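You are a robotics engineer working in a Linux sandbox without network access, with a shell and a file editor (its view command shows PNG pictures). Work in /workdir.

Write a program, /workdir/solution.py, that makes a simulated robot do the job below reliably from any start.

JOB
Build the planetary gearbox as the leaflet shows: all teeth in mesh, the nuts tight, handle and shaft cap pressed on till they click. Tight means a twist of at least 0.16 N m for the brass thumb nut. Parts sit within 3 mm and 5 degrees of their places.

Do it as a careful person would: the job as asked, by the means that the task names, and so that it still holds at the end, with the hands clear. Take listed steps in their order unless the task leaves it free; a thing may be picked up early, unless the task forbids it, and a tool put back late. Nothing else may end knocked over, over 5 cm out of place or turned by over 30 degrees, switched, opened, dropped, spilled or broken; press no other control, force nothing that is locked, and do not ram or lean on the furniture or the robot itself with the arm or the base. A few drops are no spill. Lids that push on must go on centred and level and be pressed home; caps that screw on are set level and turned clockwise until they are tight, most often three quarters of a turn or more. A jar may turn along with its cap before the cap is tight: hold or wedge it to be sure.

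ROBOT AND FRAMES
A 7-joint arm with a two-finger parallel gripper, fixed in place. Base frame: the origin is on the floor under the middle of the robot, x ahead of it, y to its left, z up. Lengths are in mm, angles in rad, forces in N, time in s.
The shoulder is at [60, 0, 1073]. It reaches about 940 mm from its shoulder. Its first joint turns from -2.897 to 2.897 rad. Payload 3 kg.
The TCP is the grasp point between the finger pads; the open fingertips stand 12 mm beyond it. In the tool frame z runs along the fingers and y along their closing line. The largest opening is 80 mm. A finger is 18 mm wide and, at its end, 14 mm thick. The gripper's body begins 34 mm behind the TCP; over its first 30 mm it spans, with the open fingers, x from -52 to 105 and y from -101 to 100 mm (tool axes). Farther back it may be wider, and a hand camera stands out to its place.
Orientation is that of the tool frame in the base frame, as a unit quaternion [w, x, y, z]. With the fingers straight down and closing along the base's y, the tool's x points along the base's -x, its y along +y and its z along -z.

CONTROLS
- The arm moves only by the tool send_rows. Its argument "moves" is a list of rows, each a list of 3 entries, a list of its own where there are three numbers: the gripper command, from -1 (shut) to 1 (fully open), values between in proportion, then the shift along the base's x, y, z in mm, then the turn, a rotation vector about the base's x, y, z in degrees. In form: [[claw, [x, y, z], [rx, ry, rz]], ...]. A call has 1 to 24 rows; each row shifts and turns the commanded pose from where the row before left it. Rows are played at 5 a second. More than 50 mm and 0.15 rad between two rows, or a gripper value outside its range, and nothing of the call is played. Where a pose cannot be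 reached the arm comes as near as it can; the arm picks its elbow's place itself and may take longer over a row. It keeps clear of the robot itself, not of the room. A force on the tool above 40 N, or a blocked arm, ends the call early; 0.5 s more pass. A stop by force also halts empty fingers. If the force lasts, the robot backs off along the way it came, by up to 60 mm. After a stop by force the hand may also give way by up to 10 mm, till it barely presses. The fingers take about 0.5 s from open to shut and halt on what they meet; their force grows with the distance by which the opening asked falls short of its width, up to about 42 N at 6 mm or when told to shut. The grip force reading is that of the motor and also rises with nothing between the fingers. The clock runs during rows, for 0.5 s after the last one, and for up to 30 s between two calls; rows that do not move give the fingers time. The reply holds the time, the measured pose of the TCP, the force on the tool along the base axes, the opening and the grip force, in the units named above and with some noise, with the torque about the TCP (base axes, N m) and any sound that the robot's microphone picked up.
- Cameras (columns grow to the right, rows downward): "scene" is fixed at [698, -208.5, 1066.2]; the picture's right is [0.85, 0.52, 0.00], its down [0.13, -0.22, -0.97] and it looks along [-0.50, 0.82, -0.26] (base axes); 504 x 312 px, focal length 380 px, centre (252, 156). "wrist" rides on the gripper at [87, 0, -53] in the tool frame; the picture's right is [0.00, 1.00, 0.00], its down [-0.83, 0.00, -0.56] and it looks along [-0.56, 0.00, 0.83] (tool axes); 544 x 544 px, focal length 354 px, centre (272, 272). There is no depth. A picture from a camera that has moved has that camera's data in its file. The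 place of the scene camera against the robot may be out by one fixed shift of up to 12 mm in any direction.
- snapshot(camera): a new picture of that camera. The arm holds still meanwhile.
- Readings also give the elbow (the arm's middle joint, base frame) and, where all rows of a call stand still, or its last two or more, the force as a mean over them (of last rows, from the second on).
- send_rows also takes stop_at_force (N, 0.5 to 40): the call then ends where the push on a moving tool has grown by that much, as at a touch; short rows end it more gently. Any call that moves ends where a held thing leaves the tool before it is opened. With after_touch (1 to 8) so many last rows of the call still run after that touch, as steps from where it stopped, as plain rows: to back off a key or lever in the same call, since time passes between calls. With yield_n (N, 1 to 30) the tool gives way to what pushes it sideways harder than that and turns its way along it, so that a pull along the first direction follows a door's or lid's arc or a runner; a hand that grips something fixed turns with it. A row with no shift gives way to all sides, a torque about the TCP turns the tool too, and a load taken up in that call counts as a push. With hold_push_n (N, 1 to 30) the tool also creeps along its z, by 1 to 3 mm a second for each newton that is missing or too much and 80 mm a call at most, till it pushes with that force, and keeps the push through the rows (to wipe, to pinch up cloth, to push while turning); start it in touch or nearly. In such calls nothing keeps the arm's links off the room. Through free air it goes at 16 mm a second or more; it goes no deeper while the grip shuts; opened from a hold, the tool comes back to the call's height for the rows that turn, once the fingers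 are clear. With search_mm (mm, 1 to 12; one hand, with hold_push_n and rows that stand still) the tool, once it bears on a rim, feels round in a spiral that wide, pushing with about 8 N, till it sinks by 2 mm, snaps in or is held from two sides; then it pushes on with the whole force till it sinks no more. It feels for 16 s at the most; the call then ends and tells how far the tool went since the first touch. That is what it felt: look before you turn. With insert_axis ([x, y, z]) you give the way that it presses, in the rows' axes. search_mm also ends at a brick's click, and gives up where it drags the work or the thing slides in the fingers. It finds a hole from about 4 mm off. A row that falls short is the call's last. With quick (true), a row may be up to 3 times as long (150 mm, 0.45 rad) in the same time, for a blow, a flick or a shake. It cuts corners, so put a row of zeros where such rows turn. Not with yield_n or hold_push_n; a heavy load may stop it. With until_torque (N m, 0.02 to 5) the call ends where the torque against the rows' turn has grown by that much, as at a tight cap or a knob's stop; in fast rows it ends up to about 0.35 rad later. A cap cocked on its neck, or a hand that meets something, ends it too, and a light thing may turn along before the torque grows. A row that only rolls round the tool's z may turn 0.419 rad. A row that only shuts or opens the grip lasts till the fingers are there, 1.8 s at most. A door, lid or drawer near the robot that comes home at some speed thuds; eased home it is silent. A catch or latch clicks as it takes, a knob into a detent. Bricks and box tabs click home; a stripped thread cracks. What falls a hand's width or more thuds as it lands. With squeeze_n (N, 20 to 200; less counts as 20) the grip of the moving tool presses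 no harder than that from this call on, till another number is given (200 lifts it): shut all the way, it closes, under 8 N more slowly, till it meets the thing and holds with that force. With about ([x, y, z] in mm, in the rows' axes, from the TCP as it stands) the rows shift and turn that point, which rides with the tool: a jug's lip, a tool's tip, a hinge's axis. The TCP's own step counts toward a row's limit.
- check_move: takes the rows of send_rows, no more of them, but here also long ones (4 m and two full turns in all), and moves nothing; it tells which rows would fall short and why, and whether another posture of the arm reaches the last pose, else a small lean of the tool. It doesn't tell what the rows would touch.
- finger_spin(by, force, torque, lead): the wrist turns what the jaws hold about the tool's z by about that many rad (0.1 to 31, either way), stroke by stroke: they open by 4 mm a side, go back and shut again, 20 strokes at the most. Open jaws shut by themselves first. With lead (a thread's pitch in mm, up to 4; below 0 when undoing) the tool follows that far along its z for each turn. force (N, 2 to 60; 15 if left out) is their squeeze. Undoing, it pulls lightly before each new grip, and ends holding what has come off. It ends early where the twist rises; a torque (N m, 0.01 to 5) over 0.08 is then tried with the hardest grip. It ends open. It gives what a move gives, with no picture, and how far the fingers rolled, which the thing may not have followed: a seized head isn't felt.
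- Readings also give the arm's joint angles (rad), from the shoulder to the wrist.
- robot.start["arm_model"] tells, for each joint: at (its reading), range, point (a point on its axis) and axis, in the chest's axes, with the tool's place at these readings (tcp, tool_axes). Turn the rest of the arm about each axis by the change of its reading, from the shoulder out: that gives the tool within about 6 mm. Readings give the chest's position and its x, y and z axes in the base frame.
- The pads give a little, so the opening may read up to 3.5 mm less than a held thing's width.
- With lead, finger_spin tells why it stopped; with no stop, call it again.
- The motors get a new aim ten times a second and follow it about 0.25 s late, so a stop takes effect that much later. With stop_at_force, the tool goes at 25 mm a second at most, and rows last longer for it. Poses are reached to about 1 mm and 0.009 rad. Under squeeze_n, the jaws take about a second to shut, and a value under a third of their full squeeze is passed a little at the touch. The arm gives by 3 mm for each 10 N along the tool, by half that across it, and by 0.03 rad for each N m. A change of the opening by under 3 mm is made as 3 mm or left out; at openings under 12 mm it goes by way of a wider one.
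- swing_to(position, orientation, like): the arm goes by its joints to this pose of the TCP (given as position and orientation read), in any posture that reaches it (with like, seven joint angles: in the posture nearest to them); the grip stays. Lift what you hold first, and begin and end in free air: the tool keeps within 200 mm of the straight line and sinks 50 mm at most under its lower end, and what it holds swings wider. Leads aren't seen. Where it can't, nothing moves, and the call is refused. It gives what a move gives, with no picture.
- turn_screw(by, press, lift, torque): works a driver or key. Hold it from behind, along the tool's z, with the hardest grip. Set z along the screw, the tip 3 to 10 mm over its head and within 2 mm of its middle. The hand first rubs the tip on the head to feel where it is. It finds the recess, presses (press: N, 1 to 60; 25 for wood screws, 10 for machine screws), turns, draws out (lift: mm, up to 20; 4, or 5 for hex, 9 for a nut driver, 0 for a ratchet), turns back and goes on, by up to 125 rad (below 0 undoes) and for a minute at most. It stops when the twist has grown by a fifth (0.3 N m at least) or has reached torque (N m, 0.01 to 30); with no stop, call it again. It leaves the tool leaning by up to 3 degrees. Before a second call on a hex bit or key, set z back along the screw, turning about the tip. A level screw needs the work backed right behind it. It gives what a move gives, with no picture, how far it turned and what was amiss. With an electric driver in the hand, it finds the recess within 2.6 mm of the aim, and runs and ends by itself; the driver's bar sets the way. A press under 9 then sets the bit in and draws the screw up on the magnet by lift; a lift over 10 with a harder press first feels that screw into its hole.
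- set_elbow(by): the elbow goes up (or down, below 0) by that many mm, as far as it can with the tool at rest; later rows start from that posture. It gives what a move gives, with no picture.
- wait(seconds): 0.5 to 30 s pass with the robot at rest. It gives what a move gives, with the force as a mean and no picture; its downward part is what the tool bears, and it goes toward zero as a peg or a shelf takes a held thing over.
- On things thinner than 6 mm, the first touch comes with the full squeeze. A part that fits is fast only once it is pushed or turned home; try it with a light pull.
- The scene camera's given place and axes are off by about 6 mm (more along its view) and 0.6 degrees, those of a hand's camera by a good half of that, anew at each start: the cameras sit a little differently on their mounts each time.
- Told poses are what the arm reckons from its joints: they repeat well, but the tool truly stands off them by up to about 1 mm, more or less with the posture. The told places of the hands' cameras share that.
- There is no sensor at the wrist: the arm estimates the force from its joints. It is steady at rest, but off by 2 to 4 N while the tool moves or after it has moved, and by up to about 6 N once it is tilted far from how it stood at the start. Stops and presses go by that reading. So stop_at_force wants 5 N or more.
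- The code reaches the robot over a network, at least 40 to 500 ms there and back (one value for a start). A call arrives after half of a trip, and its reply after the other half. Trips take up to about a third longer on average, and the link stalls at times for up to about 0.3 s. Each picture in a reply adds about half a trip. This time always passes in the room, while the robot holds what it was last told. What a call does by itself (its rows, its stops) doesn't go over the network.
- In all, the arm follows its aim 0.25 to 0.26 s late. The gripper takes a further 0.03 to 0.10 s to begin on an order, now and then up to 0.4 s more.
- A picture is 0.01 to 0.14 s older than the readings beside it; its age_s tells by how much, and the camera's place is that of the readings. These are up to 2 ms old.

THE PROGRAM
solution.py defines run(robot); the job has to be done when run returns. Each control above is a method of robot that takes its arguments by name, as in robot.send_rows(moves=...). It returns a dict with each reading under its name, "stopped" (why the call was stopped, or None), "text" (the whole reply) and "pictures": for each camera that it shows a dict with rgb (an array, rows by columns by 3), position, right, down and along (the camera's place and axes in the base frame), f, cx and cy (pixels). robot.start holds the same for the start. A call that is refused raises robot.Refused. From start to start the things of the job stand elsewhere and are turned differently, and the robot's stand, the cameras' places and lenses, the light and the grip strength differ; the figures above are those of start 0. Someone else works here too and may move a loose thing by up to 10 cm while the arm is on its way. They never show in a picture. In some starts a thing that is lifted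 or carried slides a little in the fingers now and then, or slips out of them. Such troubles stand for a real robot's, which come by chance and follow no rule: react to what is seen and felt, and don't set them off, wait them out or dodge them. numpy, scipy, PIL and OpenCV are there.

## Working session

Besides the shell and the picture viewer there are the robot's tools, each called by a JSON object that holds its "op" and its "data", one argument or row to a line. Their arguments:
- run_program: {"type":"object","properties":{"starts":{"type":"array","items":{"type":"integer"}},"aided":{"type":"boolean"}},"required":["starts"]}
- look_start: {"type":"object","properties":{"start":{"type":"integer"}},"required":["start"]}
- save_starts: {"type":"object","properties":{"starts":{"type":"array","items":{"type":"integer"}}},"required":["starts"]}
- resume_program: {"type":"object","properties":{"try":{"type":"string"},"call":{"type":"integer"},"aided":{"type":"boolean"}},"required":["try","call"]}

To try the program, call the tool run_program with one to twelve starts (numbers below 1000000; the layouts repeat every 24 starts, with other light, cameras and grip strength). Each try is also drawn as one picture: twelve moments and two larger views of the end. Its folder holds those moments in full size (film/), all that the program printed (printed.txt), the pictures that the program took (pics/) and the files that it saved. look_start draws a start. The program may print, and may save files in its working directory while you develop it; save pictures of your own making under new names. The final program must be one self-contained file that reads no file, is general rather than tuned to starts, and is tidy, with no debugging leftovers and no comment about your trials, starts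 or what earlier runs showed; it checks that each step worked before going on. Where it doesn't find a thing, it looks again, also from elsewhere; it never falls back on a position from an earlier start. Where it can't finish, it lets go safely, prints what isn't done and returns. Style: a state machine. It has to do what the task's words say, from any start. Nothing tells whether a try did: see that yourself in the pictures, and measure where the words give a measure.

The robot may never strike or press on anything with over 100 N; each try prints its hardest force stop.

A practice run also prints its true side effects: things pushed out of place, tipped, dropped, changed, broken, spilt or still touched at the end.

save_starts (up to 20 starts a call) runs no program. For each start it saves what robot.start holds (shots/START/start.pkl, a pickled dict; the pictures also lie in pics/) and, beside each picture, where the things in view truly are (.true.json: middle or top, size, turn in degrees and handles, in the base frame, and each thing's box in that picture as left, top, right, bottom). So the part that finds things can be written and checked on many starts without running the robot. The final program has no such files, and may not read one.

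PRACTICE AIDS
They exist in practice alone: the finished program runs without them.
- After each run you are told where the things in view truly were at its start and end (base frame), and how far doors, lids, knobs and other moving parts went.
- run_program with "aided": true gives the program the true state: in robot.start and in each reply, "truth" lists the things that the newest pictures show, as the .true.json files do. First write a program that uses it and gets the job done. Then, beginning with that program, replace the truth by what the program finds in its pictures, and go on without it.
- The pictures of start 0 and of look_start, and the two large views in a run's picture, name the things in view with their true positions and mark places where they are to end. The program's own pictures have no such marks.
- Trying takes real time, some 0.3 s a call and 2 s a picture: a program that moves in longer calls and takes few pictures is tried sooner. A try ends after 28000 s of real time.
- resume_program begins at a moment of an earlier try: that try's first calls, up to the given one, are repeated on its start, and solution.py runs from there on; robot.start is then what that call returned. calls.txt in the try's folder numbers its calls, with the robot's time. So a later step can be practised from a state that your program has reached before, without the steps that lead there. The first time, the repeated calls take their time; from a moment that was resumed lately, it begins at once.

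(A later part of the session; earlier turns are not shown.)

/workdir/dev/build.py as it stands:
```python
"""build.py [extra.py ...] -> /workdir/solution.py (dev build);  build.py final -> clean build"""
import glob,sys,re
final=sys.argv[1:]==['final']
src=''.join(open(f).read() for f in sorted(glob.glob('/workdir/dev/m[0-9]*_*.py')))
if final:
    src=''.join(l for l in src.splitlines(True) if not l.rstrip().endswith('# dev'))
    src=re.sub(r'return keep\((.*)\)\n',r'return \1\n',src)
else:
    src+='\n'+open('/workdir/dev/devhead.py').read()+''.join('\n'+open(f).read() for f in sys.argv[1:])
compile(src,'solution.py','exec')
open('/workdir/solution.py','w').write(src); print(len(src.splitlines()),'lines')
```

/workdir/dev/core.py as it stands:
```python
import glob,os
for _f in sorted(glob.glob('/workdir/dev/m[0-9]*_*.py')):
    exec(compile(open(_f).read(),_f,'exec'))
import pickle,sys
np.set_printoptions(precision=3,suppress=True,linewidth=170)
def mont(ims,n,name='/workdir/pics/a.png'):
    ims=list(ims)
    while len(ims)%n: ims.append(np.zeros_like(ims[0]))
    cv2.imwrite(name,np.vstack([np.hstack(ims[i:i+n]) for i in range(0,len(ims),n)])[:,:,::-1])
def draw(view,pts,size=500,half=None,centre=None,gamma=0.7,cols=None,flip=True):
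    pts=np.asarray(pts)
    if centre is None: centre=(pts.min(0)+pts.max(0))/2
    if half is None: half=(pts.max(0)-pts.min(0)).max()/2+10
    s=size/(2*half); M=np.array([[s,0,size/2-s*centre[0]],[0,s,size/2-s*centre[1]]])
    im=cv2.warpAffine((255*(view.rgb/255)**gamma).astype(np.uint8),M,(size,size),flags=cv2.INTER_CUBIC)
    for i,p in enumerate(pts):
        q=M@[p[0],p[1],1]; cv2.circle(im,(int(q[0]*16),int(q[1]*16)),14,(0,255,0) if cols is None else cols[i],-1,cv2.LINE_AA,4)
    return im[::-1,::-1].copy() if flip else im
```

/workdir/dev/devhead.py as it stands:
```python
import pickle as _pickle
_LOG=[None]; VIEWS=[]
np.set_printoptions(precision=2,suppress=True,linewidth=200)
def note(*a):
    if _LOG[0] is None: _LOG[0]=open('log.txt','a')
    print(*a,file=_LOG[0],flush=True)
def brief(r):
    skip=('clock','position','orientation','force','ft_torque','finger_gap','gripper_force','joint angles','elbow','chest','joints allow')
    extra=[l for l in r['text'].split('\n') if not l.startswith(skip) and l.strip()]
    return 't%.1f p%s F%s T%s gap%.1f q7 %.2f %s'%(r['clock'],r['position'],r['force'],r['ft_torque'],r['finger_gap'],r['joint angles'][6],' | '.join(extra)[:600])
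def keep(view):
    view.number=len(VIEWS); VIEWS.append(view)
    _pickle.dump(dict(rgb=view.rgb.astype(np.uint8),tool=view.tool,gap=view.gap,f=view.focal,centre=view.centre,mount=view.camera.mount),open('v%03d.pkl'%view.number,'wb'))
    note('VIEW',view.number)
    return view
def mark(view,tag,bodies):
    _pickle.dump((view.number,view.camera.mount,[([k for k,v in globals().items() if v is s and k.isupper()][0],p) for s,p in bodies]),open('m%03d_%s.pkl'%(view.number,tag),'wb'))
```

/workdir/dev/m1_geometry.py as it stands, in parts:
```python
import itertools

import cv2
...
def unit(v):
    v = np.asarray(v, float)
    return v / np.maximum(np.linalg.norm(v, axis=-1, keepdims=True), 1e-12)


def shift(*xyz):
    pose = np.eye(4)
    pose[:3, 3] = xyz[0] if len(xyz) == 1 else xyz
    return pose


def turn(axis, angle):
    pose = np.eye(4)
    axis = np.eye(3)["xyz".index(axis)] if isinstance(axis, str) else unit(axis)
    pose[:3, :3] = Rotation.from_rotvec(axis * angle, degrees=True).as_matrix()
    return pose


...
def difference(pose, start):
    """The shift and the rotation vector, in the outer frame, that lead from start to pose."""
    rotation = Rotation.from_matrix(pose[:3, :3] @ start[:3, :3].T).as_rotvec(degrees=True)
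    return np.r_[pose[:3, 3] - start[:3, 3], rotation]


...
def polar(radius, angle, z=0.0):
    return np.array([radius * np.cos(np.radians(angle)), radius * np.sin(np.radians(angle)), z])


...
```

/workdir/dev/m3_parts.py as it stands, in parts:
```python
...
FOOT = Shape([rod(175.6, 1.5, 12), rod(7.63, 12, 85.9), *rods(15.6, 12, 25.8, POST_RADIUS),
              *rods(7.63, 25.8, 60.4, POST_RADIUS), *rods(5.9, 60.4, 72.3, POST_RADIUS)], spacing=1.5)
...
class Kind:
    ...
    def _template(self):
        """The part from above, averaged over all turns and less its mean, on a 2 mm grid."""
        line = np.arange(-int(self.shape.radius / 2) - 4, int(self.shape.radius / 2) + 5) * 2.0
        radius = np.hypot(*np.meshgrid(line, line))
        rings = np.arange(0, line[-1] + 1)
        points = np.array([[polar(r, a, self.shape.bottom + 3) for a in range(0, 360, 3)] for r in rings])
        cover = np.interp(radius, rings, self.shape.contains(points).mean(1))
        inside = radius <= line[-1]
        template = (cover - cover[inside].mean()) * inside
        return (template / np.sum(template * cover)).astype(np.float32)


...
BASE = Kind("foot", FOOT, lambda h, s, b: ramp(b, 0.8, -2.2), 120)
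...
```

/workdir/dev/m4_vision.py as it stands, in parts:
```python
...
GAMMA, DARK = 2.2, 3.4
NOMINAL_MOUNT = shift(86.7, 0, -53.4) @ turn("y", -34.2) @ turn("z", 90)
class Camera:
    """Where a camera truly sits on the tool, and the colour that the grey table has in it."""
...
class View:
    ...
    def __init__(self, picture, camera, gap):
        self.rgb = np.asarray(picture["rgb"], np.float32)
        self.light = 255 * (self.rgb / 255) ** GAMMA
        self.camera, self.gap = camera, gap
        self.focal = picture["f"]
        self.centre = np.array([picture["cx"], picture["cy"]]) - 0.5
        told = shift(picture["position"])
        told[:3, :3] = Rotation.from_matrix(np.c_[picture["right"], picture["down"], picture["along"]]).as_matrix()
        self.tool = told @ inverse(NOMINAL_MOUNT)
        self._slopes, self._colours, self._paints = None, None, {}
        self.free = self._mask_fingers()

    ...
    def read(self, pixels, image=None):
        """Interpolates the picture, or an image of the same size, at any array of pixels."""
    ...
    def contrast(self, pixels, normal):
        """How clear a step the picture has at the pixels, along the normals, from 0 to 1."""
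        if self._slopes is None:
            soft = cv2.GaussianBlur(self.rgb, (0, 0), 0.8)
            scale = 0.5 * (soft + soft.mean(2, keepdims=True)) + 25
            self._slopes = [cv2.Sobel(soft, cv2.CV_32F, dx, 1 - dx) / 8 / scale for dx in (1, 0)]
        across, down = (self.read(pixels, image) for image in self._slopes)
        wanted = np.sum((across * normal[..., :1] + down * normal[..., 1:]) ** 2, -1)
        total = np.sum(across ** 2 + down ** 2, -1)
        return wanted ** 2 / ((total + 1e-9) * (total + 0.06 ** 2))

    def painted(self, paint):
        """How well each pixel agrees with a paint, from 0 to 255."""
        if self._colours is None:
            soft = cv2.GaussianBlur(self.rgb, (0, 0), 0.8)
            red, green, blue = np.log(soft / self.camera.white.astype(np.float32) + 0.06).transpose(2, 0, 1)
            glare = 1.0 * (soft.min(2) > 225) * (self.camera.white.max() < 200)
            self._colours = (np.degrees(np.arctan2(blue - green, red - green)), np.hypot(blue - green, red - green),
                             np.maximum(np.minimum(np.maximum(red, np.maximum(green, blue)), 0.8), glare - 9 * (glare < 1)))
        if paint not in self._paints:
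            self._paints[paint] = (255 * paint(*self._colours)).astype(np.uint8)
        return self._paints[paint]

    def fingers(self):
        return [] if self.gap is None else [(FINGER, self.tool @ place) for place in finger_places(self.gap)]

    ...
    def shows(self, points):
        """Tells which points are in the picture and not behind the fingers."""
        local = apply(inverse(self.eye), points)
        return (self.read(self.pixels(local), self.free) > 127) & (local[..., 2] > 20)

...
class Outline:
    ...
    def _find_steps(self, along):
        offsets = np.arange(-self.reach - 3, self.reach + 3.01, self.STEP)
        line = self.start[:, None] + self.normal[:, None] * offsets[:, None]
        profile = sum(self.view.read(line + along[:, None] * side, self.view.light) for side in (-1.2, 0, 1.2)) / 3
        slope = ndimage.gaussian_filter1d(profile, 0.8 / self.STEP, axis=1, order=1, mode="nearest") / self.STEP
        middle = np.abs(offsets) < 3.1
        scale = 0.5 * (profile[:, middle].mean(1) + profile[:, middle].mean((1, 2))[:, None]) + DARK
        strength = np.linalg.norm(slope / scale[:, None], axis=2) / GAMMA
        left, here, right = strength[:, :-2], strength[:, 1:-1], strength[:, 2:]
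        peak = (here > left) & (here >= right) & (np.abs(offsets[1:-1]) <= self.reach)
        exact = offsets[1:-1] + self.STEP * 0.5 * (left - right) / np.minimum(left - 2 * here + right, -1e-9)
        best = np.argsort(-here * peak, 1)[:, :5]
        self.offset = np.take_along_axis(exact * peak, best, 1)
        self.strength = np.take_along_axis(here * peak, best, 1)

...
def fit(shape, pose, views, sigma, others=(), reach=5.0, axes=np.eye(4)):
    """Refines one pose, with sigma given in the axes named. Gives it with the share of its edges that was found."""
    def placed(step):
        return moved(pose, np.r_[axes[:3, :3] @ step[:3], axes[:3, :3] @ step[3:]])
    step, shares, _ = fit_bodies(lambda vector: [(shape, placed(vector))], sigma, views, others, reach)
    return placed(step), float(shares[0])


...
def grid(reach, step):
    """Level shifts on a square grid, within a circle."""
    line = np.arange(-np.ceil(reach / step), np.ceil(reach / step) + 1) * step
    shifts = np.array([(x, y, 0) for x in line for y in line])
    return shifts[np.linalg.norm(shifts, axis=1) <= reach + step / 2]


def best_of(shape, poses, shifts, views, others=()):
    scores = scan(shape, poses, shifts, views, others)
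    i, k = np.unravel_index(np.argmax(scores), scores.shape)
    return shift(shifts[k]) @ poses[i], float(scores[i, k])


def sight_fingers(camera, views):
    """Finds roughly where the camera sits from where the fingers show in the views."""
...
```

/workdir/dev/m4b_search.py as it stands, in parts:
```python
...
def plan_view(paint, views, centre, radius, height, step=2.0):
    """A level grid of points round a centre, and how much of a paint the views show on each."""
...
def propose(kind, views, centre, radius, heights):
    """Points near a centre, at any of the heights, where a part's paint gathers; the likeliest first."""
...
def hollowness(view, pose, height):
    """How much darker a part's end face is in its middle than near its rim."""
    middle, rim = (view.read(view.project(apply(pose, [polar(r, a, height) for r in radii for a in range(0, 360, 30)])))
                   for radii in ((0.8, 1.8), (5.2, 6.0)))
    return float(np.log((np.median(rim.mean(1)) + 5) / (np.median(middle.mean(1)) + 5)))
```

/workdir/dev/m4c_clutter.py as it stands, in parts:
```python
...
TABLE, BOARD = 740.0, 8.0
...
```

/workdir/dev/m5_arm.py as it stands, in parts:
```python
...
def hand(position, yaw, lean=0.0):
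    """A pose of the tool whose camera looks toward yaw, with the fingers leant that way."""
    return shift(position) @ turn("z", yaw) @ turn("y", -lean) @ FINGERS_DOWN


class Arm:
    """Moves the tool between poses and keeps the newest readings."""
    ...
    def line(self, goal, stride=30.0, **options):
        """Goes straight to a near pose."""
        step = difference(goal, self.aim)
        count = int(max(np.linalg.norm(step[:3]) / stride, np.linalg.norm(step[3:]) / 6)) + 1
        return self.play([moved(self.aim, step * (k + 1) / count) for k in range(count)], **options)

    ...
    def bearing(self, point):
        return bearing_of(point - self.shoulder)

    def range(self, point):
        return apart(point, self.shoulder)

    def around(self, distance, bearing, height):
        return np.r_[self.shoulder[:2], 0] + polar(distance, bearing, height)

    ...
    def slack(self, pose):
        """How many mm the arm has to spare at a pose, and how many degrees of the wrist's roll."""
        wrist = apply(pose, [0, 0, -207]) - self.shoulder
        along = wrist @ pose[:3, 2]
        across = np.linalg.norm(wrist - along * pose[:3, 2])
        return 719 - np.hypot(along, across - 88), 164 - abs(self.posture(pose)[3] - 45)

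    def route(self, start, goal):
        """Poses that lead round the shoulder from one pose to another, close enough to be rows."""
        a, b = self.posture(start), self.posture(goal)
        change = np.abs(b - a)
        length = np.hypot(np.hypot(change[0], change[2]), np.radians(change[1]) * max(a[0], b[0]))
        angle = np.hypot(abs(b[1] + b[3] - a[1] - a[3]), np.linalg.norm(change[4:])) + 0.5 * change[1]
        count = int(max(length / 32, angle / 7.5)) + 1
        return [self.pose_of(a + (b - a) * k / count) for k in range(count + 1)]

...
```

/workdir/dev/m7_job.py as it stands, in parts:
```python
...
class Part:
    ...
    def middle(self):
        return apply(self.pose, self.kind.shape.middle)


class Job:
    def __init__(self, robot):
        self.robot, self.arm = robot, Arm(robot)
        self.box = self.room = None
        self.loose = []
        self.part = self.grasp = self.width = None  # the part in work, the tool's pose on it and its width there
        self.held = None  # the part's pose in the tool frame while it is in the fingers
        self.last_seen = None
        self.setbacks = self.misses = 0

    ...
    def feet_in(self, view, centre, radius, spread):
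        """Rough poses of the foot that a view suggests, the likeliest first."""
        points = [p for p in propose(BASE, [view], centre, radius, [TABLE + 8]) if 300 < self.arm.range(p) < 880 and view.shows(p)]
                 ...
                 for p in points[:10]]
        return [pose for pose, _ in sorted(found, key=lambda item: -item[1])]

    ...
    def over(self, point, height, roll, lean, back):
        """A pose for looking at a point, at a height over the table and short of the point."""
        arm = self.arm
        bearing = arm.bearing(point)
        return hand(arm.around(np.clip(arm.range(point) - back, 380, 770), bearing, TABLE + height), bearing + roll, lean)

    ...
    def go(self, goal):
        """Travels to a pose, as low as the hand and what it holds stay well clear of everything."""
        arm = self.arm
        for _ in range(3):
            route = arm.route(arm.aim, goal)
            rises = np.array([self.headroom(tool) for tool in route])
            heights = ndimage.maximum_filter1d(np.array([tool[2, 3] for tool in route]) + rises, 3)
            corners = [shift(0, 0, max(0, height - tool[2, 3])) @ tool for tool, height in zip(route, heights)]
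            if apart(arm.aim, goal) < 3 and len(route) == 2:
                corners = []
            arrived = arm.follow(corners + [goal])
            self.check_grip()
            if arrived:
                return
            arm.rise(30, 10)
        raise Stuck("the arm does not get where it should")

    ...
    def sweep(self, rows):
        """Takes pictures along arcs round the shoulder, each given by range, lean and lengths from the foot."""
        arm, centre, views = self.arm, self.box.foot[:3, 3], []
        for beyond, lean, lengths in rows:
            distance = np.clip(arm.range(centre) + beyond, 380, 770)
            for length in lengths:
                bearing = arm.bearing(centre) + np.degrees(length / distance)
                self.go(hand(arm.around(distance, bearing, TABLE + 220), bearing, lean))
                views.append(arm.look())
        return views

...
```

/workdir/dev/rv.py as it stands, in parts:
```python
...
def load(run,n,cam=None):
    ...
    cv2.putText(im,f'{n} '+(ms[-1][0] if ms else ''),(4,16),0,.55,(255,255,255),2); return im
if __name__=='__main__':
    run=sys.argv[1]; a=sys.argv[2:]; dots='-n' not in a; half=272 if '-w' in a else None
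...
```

View /workdir/pics/a.png

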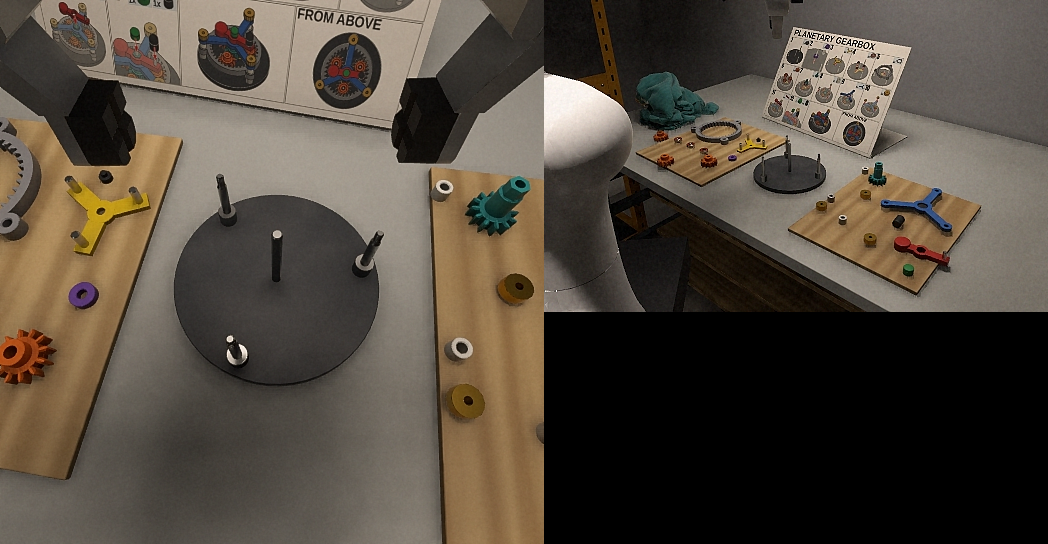

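```bash
cd /workdir; cat > dev/t14.py <<'E'
exec(open('/workdir/dev/rv.py').read().split("if __name__")[0])
def note(*a): print(*a)
class J(Job):
    def __init__(s): 
        s.arm=Arm.__new__(Arm); s.arm.shoulder=np.array([60,0,1073.])
j=J()
for run in ['007_start%d'%k for k in range(12)]:
    v=load(run,0); 
    place=v.tool[:3,3]+70*unit(v.tool[:3,3]*[1,1,0]-[60,0,0]); place[2]=740
    m0=difference(v.camera.mount,NOMINAL_MOUNT)[:3]
    for foot in j.feet_in(v,place,330,9)[:1]:
        f1,s1=best_of(FOOT,[foot@turn('z',a) for a in range(-60,60,3)],grid(4,1),[v])
        f2,s2=fit(FOOT,f1,[v],[4,4,2,.5,.5,3])
        f3,s3=fit(FOOT,f1,[v],[4,4,8,1,1,3])
        c=Camera(); v.camera=c; sight_fingers(c,[v])
        print(run,m0,difference(c.mount,NOMINAL_MOUNT)[:3],foot[:3,3],round(s1,2),f2[:3,3],round(s2,2),f3[:3,3],round(s3,2), [l[l.find('mount'):][:32] for l in open(f'/workdir/runs/{run}/log.txt') if l.startswith('FOOT')])
E
python dev/t14.py
```

```text
007_start0 [3.75 2.25 0.75] [3.5  2.25 0.75] [339.92  582.369 740.   ] 0.81 [340.24  581.918 740.089] 0.82 [340.233 581.901 740.15 ] 0.82 ['mount [ 3.48  1.49  1.36 -0.14 -']
007_start1 [-5.75 -2.5   9.  ] [-5.5  -2.25  9.  ] [411.342 502.446 740.   ] 0.78 [412.403 502.237 740.135] 0.86 [412.392 502.214 740.196] 0.86 ['mount [-5.8  -2.39  9.29 -0.07 -']
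007_start2 [-1.5  1.  -3. ] [-1.25  1.   -3.25] [654.197 244.742 740.   ] 0.84 [655.147 244.348 739.766] 0.85 [655.178 244.343 739.768] 0.86 ['mount [-0.84  1.37 -2.44  0.09 -']
007_start3 [-2.75 -3.75  3.75] [-2.75 -4.    3.75] [489.639 597.979 740.   ] 0.83 [489.571 597.774 739.284] 0.82 [489.57  597.773 739.299] 0.82 ['mount [-2.9  -3.54  3.87  0.18  ']
007_start4 [-4.5   3.75  3.  ] [-4.5   3.75  3.  ] [400.042 511.124 740.   ] 0.75 [400.75  511.539 739.09 ] 0.79 [400.77  511.564 739.096] 0.79 ['mount [-4.52  4.05  4.12 -0.09 -']
007_start5 [ 2.5  2.  -7. ] [ 2.5  2.  -7. ] [244.083 736.556 740.   ] 0.3 [245.634 734.446 740.244] 0.2 [245.115 733.729 740.588] 0.14 ['mount [ 2.12  2.7  -6.56 -0.12 -']
007_start6 [-0.5  -2.25  0.5 ] [-0.5 -2.5  0.5] [365.381 479.655 740.   ] 0.84 [365.295 478.922 739.879] 0.84 [365.293 478.915 739.895] 0.84 ['mount [-0.85 -3.08  0.32  0.02  ']
007_start7 [ 2.5  -1.5  -0.25] [ 2.5  -1.25 -0.5 ] [417.828 595.47  740.   ] 0.8 [417.57  594.944 739.574] 0.84 [417.567 594.947 739.57 ] 0.84 ['mount [ 2.16 -0.95 -0.3   0.45 -']
007_start8 [ 8.25 -5.25 -6.  ] [ 5.   -2.75 -3.5 ] [605.407 596.    740.   ] 0.33 [609.747 597.282 740.685] 0.28 [606.971 595.169 742.001] 0.3 []
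007_start9 [-2. -4.  0.] [-2. -4.  0.] [486.964 590.502 740.   ] 0.8 [487.089 591.31  739.684] 0.85 [487.082 591.307 739.701] 0.85 ['mount [-1.55 -3.56  0.7   0.28 -']
007_start10 [ 6.25 -2.   -4.75] [ 6.25 -2.   -4.75] [343.511 597.283 740.   ] 0.79 [343.314 597.44  740.304] 0.8 [343.307 597.426 740.379] 0.8 ['mount [ 5.63 -0.98 -4.04 -0.16 -']
007_start11 [-1.25  1.75 -3.25] [-0.75  1.5  -3.75] [401.046 584.768 740.   ] 0.79 [402.429 585.096 739.501] 0.78 [402.428 585.092 739.514] 0.78 ['mount [-0.99  1.46 -3.3  -0.13 -']
```

```bash
cd /workdir; cat >> dev/t14.py <<'E'
E
python - <<'E'
src=open('/workdir/dev/t14.py').read().split('for run in')[0]
exec(src)
import json
for s in (5,8):
    run='007_start%d'%s
    v=load(run,0)
    t=json.load(open(glob.glob(f'/workdir/shots/{s}/pics/*scene*.true.json')[0]))['things'][0]; print(t['centre'],t['yaw'])
    place=v.tool[:3,3]+70*unit(v.tool[:3,3]*[1,1,0]-[60,0,0]); place[2]=740
    pts=[p for p in propose(BASE,[v],place,330,[748])]
    print(np.array(pts)[:,:2].round().tolist())
    print([ (300<j.arm.range(p)<880, bool(v.shows(p))) for p in pts])
    g,c=plan_view(BASE.paint,[v],place,330,748)
    r=cv2.filter2D(c,-1,BASE.template)
    cv2.imwrite(f'/workdir/pics/b{s}.png',np.hstack([c*255,np.clip(r*500+128,0,255)]))
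a=[cv2.imread(f'/workdir/pics/b{s}.png') for s in (5,8)]; cv2.imwrite('/workdir/pics/a.png',np.vstack(a))
E
head -12 runs/007_start5/log.txt | cut -c1-150
```

```text
[399.0, 561.0, 783.0] 144.0
[[719.0, 707.0], [409.0, 575.0], [555.0, 775.0], [215.0, 491.0], [415.0, 893.0], [239.0, 743.0], [619.0, 493.0]]
[(False, True), (True, True), (False, True), (True, True), (False, True), (True, True), (True, True)]
[381.0, 433.0, 783.0] 120.0
[[602.0, 588.0], [536.0, 716.0], [288.0, 354.0], [404.0, 440.0], [612.0, 396.0], [246.0, 660.0]]
[(True, True), (True, True), (True, True), (True, True), (True, True), (True, True)]
===== find_foot None 0.0
send_rows {} t4.2 p[353.4, 502.0, 959.7] F[-0.3, 1.1, -1.1] T[-0.18, 0.14, 0.12] gap80.0 q7 -0.02 
   miss [-0.07 -0.43  0.3  -0.17 -0.01  0.13]
VIEW 0
===== survey collar 4.2
send_rows {} t10.1 p[393.3, 552.1, 899.9] F[0.6, -1.1, -1.8] T[0.13, 0.07, -0.1] gap60.1 q7 -2.51 
   miss [-0.22  0.23  0.1   0.03 -0.11  0.09]
VIEW 1
send_rows {} t13.3 p[393.3, 552.8, 900.6] F[-1.9, 1.5, -1.7] T[-0.29, -0.26, 0.11] gap25.0 q7 -1.21 
   miss [-0.22 -0.47 -0.6   0.05  0.1   0.24]
VIEW 2
send_rows {} t18.1 p[393.9, 552.0, 900.0] F[1.0, 0.3, -0.8] T[0.0, 0.22, 0.15] gap45.0 q7 1.04 [ WARN:0@0.637] global loadsave.cpp:1063 imwrite_ Unsupported depth image for selected encoder is fallbacked to CV_8U.
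```

View /workdir/pics/a.png

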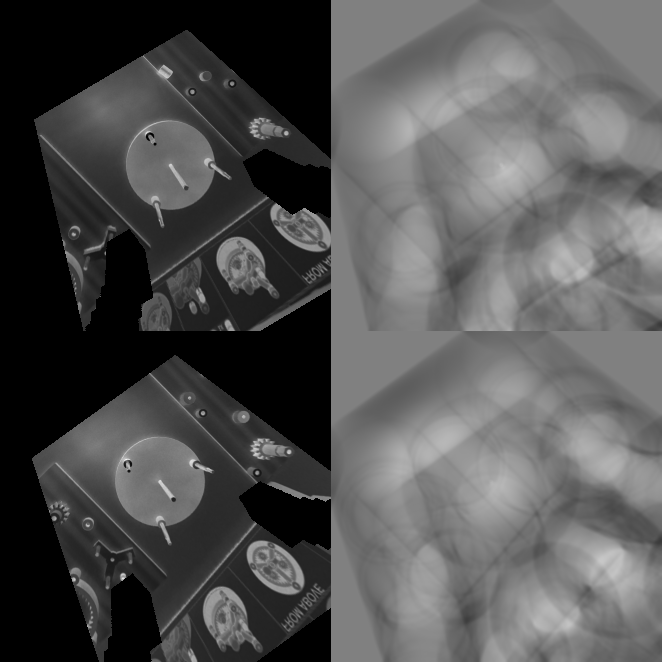

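```bash
cd /workdir; python - <<'E'
import re
def sub(f,a,b,n=1):
    s=open(f).read(); assert s.count(a)>=1,(f,a); assert n!=1 or s.count(a)==1,(f,a,s.count(a)); open(f,'w').write(s.replace(a,b))
sub('dev/m3_parts.py','''        inside = radius <= line[-1]
''','''        inside = (radius <= line[-1]) & (radius >= line[-1] - 20 if self.shape is FOOT else True)
''')
sub('dev/m1_geometry.py','import itertools\n','import functools\nimport itertools\n')
sub('dev/m4_vision.py','''        self.rgb = np.asarray(picture["rgb"], np.float32)
        self.light = 255 * (self.rgb / 255) ** GAMMA
''','''        self.rgb = np.array(picture["rgb"], np.uint8)
''')
sub('dev/m4_vision.py','''        self._slopes, self._colours, self._paints = None, None, {}
''','')
sub('dev/m4_vision.py','''        if self._slopes is None:
            soft = cv2.GaussianBlur(self.rgb, (0, 0), 0.8)
            scale = 0.5 * (soft + soft.mean(2, keepdims=True)) + 25
            self._slopes = [cv2.Sobel(soft, cv2.CV_32F, dx, 1 - dx) / 8 / scale for dx in (1, 0)]
        across, down = (self.read(pixels, image) for image in self._slopes)
''','''        across, down = (self.read(pixels, image) for image in self._slopes())
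''')
s=open('dev/m4_vision.py').read()
a=s.index('    def painted(self, paint):'); b=s.index('    def fingers(self):')
s=s[:a]+'''    def _softened(self):
        return cv2.GaussianBlur(self.rgb.astype(np.float32), (0, 0), 0.8)

    @functools.lru_cache(maxsize=4)
    def _slopes(self):
        soft = self._softened()
        scale = 0.5 * (soft + soft.mean(2, keepdims=True)) + 25
        return [cv2.Sobel(soft, cv2.CV_32F, dx, 1 - dx) / 8 / scale for dx in (1, 0)]

    @functools.lru_cache(maxsize=4)
    def light(self):
        """The picture with its values in proportion to the light."""
        return (255 * (np.arange(256, dtype=np.float32) / 255) ** GAMMA)[self.rgb]

    @functools.lru_cache(maxsize=14)
    def _colours(self):
        """Hue, saturation and brightness of each pixel, as against the table."""
        soft = self._softened()
        red, green, blue = np.log(soft / self.camera.white.astype(np.float32) + 0.06).transpose(2, 0, 1)
        brightness = np.minimum(np.maximum(red, np.maximum(green, blue)), 0.8)
        brightness[(soft.min(2) > 225) & (self.camera.white.max() < 200)] = 1
        return np.array([np.degrees(np.arctan2(blue - green, red - green)), np.hypot(blue - green, red - green), brightness], np.float16)

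    @functools.lru_cache(maxsize=40)
    def painted(self, paint):
        """How well each pixel agrees with a paint, from 0 to 255."""
        return (255 * paint(*self._colours().astype(np.float32))).astype(np.uint8)

'''+s[b:]
s=s.replace('self.view.light) for side','self.view.light()) for side')
open('dev/m4_vision.py','w').write(s)
sub('dev/m4b_search.py','return float(np.log((np.median(rim.mean(1)) + 5) / (np.median(middle.mean(1)) + 5)))','return float(np.log((np.median(rim.mean(1)) + 5) / (np.median(middle.mean(1)) + 5)))')
sub('dev/devhead.py','''    view.number=len(VIEWS); VIEWS.append(view)''','''    view.number=len(VIEWS); VIEWS.append(0)''')
sub('dev/m5_arm.py','''    def route(self, start, goal):''','''    def within_reach(self, pose, spare=6):
        """The pose, drawn in toward the shoulder as far as the arm needs it."""
        inward = shift(polar(-2, self.bearing(pose[:3, 3])))
        while self.slack(pose)[0] < spare and self.range(pose[:3, 3]) > 400:
            pose = inward @ pose
        return pose

    def route(self, start, goal):''')
sub('dev/m7_job.py','''        return hand(arm.around(np.clip(arm.range(point) - back, 380, 770), bearing, TABLE + height), bearing + roll, lean)''',
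'''        return arm.within_reach(hand(arm.around(max(arm.range(point) - back, 380), bearing, TABLE + height), bearing + roll, lean))''')
sub('dev/m7_job.py','''                self.go(hand(arm.around(distance, bearing, TABLE + 220), bearing, lean))''','''                self.go(arm.within_reach(hand(arm.around(distance, bearing, TABLE + 220), bearing, lean)))''')
sub('dev/m7_job.py','''            corners = [shift(0, 0, max(0, height - tool[2, 3])) @ tool for tool, height in zip(route, heights)]''',
'''            corners = [arm.within_reach(shift(0, 0, max(0, height - tool[2, 3])) @ tool, 0) for tool, height in zip(route, heights)]''')
sub('dev/m7_job.py','''        self.last_seen = None
        self.setbacks''','''        self.last_held = self.last_seen = None
        self.seated_tool, self.drop = None, 0.0  # the tool's pose with the part seated, and how far the hand stays above it
        self.fastened = False
        self.setbacks''')
E
grep -n "\.rgb\|\.light" dev/m*.py dev/core.py dev/rv.py | cut -c1-170; python dev/t14.py
```

```text
dev/m4_vision.py:23:        self.rgb = np.array(picture["rgb"], np.uint8)
dev/m4_vision.py:48:        return np.all((pixels > margin) & (pixels < np.array(self.rgb.shape[1::-1]) - 1 - margin), -1)
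dev/m4_vision.py:52:        image = self.rgb if image is None else image
dev/m4_vision.py:67:        return cv2.GaussianBlur(self.rgb.astype(np.float32), (0, 0), 0.8)
dev/m4_vision.py:78:        return (255 * (np.arange(256, dtype=np.float32) / 255) ** GAMMA)[self.rgb]
dev/m4_vision.py:98:        free = np.zeros(self.rgb.shape[:2], np.uint8)
dev/m4_vision.py:153:        profile = sum(self.view.read(line + along[:, None] * side, self.view.light()) for side in (-1.2, 0, 1.2)) / 3
dev/m4c_clutter.py:13:    features = [sift.detectAndCompute(view.rgb.mean(2).astype(np.uint8), view.free) for view in views]
dev/core.py:15:    im=cv2.warpAffine((255*(view.rgb/255)**gamma).astype(np.uint8),M,(size,size),flags=cv2.INTER_CUBIC)
007_start0 [3.75 2.25 0.75] [3.5  2.25 0.75] [339.92  582.369 740.   ] 0.81 [340.24  581.918 740.089] 0.82 [340.233 581.901 740.15 ] 0.82 ['mount [ 3.48  1.49  1.36 -0.14 -']
007_start1 [-5.75 -2.5   9.  ] [-5.5  -2.25  9.  ] [412.342 502.446 740.   ] 0.78 [412.403 502.237 740.135] 0.86 [412.392 502.214 740.196] 0.86 ['mount [-5.8  -2.39  9.29 -0.07 -']
007_start2 [-1.5  1.  -3. ] [-1.25  1.   -3.25] [654.197 244.742 740.   ] 0.84 [655.147 244.348 739.766] 0.85 [655.178 244.343 739.768] 0.86 ['mount [-0.84  1.37 -2.44  0.09 -']
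007_start3 [-2.75 -3.75  3.75] [-2.75 -4.    3.75] [488.639 597.979 740.   ] 0.83 [489.571 597.774 739.284] 0.82 [489.57  597.773 739.299] 0.82 ['mount [-2.9  -3.54  3.87  0.18  ']
007_start4 [-4.5   3.75  3.  ] [-4.5   3.75  3.  ] [400.042 511.124 740.   ] 0.75 [400.75  511.539 739.09 ] 0.79 [400.77  511.564 739.096] 0.79 ['mount [-4.52  4.05  4.12 -0.09 -']
007_start5 [ 2.5  2.  -7. ] [ 2.5  2.  -7. ] [398.083 561.556 740.   ] 0.86 [398.196 560.951 739.932] 0.87 [398.18  560.927 739.993] 0.87 ['mount [ 2.12  2.7  -6.56 -0.12 -']
007_start6 [-0.5  -2.25  0.5 ] [-0.5 -2.5  0.5] [365.381 479.655 740.   ] 0.84 [365.295 478.922 739.879] 0.84 [365.293 478.915 739.895] 0.84 ['mount [-0.85 -3.08  0.32  0.02  ']
007_start7 [ 2.5  -1.5  -0.25] [ 2.5  -1.25 -0.5 ] [417.828 595.47  740.   ] 0.8 [417.57  594.944 739.574] 0.84 [417.567 594.947 739.57 ] 0.84 ['mount [ 2.16 -0.95 -0.3   0.45 -']
007_start8 [ 8.25 -5.25 -6.  ] [ 5.   -2.75 -3.5 ] [380.407 429.    740.   ] 0.83 [379.997 428.409 742.324] 0.86 [379.989 428.395 742.386] 0.86 []
007_start9 [-2. -4.  0.] [-2. -4.  0.] [486.964 591.502 740.   ] 0.8 [487.087 591.309 739.706] 0.85 [487.081 591.307 739.72 ] 0.85 ['mount [-1.55 -3.56  0.7   0.28 -']
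007_start10 [ 6.25 -2.   -4.75] [ 6.25 -2.   -4.75] [342.511 597.283 740.   ] 0.82 [343.314 597.44  740.304] 0.8 [343.307 597.426 740.379] 0.8 ['mount [ 5.63 -0.98 -4.04 -0.16 -']
007_start11 [-1.25  1.75 -3.25] [-0.75  1.5  -3.75] [402.046 583.768 740.   ] 0.79 [402.429 585.096 739.501] 0.78 [402.428 585.092 739.514] 0.78 ['mount [-0.99  1.46 -3.3  -0.13 -']
```

```bash
cd /workdir; python dev/build.py
```

```text
1868 lines
```

{"op": "run_program", "data": {
  "starts": [3,5]
}}

```text
start 3: the program ran to its end; ended at 376 s after 236 calls; force stops 0; side effects: none; picture: runs/008_start3/film.png
truly, at the start (base frame, mm): gearbox foot middle [491.0, 598.0, 783.0], turned 53.0 degrees; thrust collar middle [248.0, 583.0, 752.0], turned 166.0 degrees; planet carrier middle [368.0, 705.0, 760.0], turned 122.0 degrees; ring gear middle [256.0, 844.0, 755.0], turned 145.0 degrees; planet bearing middle [158.0, 780.0, 755.0], turned -45.0 degrees; planet gear middle [91.0, 747.0, 760.0], turned -19.0 degrees; planet bearing middle [197.0, 741.0, 755.0], turned -45.0 degrees; planet gear middle [168.0, 677.0, 760.0], turned -45.0 degrees; planet bearing middle [235.0, 702.0, 755.0], turned -45.0 degrees; planet gear middle [221.0, 624.0, 760.0], turned -45.0 degrees; sun gear middle [675.0, 543.0, 773.0], turned 140.0 degrees; gearbox bridge middle [731.0, 402.0, 758.0], turned -41.0 degrees; spacer sleeve middle [552.0, 335.0, 755.0], turned -135.0 degrees; spacer sleeve middle [591.0, 459.0, 755.0], turned 74.0 degrees; spacer sleeve middle [497.0, 394.0, 755.0], turned 125.0 degrees; gearbox crank middle [668.0, 287.0, 760.0], turned -41.0 degrees
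truly, at the end (base frame, mm): gearbox foot middle [491.0, 596.0, 783.0], turned 53.0 degrees; planet carrier middle [490.0, 589.0, 772.0], turned -8.0 degrees; ring gear middle [256.0, 844.0, 755.0], turned 145.0 degrees; planet gear middle [91.0, 747.0, 760.0], turned -19.0 degrees; planet bearing middle [587.0, 417.0, 751.0], turned -87.0 degrees; planet gear middle [168.0, 677.0, 760.0], turned -45.0 degrees; planet bearing middle [540.0, 419.0, 751.0], turned -65.0 degrees; planet gear middle [221.0, 624.0, 760.0], turned -45.0 degrees; sun gear middle [675.0, 543.0, 773.0], turned 140.0 degrees; gearbox bridge middle [731.0, 402.0, 758.0], turned -41.0 degrees; spacer sleeve middle [552.0, 335.0, 755.0], turned -135.0 degrees; spacer sleeve middle [591.0, 459.0, 755.0], turned 74.0 degrees; spacer sleeve middle [497.0, 394.0, 755.0], turned 125.0 degrees; gearbox crank middle [668.0, 287.0, 760.0], turned -41.0 degrees; brass thumb nut middle [493.0, 310.0, 754.0], turned -149.0 degrees; brass thumb nut middle [565.0, 378.0, 754.0], turned -145.0 degrees
Stopped: bearing: it does not go onto its seat
Not fitted: bearing, bearing, bearing, ring, planet, planet, planet, sun, sleeve, sleeve, sleeve, bridge, nut, nut, nut, crank, cap, handle

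start 5: the program ran to its end; ended at 334 s after 209 calls; force stops 0; side effects: none; picture: runs/008_start5/film.png
truly, at the start (base frame, mm): gearbox foot middle [399.0, 561.0, 783.0], turned 144.0 degrees; thrust collar middle [210.0, 695.0, 752.0], turned -39.0 degrees; planet carrier middle [280.0, 732.0, 766.0], turned 135.0 degrees; ring gear middle [168.0, 800.0, 755.0], turned -45.0 degrees; planet gear middle [-23.0, 759.0, 752.0], turned 148.0 degrees; planet bearing middle [91.0, 706.0, 755.0], turned -45.0 degrees; planet gear middle [62.0, 642.0, 760.0], turned -45.0 degrees; planet bearing middle [130.0, 667.0, 755.0], turned -45.0 degrees; planet gear middle [96.0, 581.0, 760.0], turned 87.0 degrees; sun gear middle [576.0, 486.0, 773.0], turned 151.0 degrees; gearbox bridge middle [616.0, 362.0, 758.0], turned -45.0 degrees; spacer sleeve middle [436.0, 416.0, 755.0], turned 137.0 degrees; spacer sleeve middle [474.0, 208.0, 755.0], turned -87.0 degrees; spacer sleeve middle [512.0, 400.0, 755.0], turned 77.0 degrees; gearbox crank middle [545.0, 252.0, 760.0], turned -45.0 degrees; brass thumb nut middle [475.0, 265.0, 754.0], turned -52.0 degrees
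truly, at the end (base frame, mm): gearbox foot middle [399.0, 561.0, 783.0], turned 144.0 degrees; thrust collar middle [399.0, 561.0, 756.0], turned -96.0 degrees; planet carrier middle [405.0, 566.0, 772.0], turned 129.0 degrees; ring gear middle [168.0, 800.0, 755.0], turned -45.0 degrees; planet bearing middle [447.0, 346.0, 751.0], turned -93.0 degrees; planet gear middle [-23.0, 759.0, 752.0], turned 148.0 degrees; planet gear middle [62.0, 642.0, 760.0], turned -45.0 degrees; planet gear middle [96.0, 581.0, 760.0], turned 87.0 degrees; sun gear middle [576.0, 486.0, 773.0], turned 151.0 degrees; gearbox bridge middle [616.0, 362.0, 758.0], turned -45.0 degrees; spacer sleeve middle [436.0, 416.0, 755.0], turned 137.0 degrees; spacer sleeve middle [474.0, 208.0, 755.0], turned -87.0 degrees; spacer sleeve middle [512.0, 400.0, 755.0], turned 77.0 degrees; gearbox crank middle [545.0, 252.0, 760.0], turned -45.0 degrees; brass thumb nut middle [475.0, 265.0, 754.0], turned -52.0 degrees; brass thumb nut middle [500.0, 323.0, 754.0], turned 44.0 degrees
Stopped: bearing: it does not go onto its seat
Not fitted: bearing, bearing, bearing, ring, planet, planet, planet, sun, sleeve, sleeve, sleeve, bridge, nut, nut, nut, crank, cap, handle
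```

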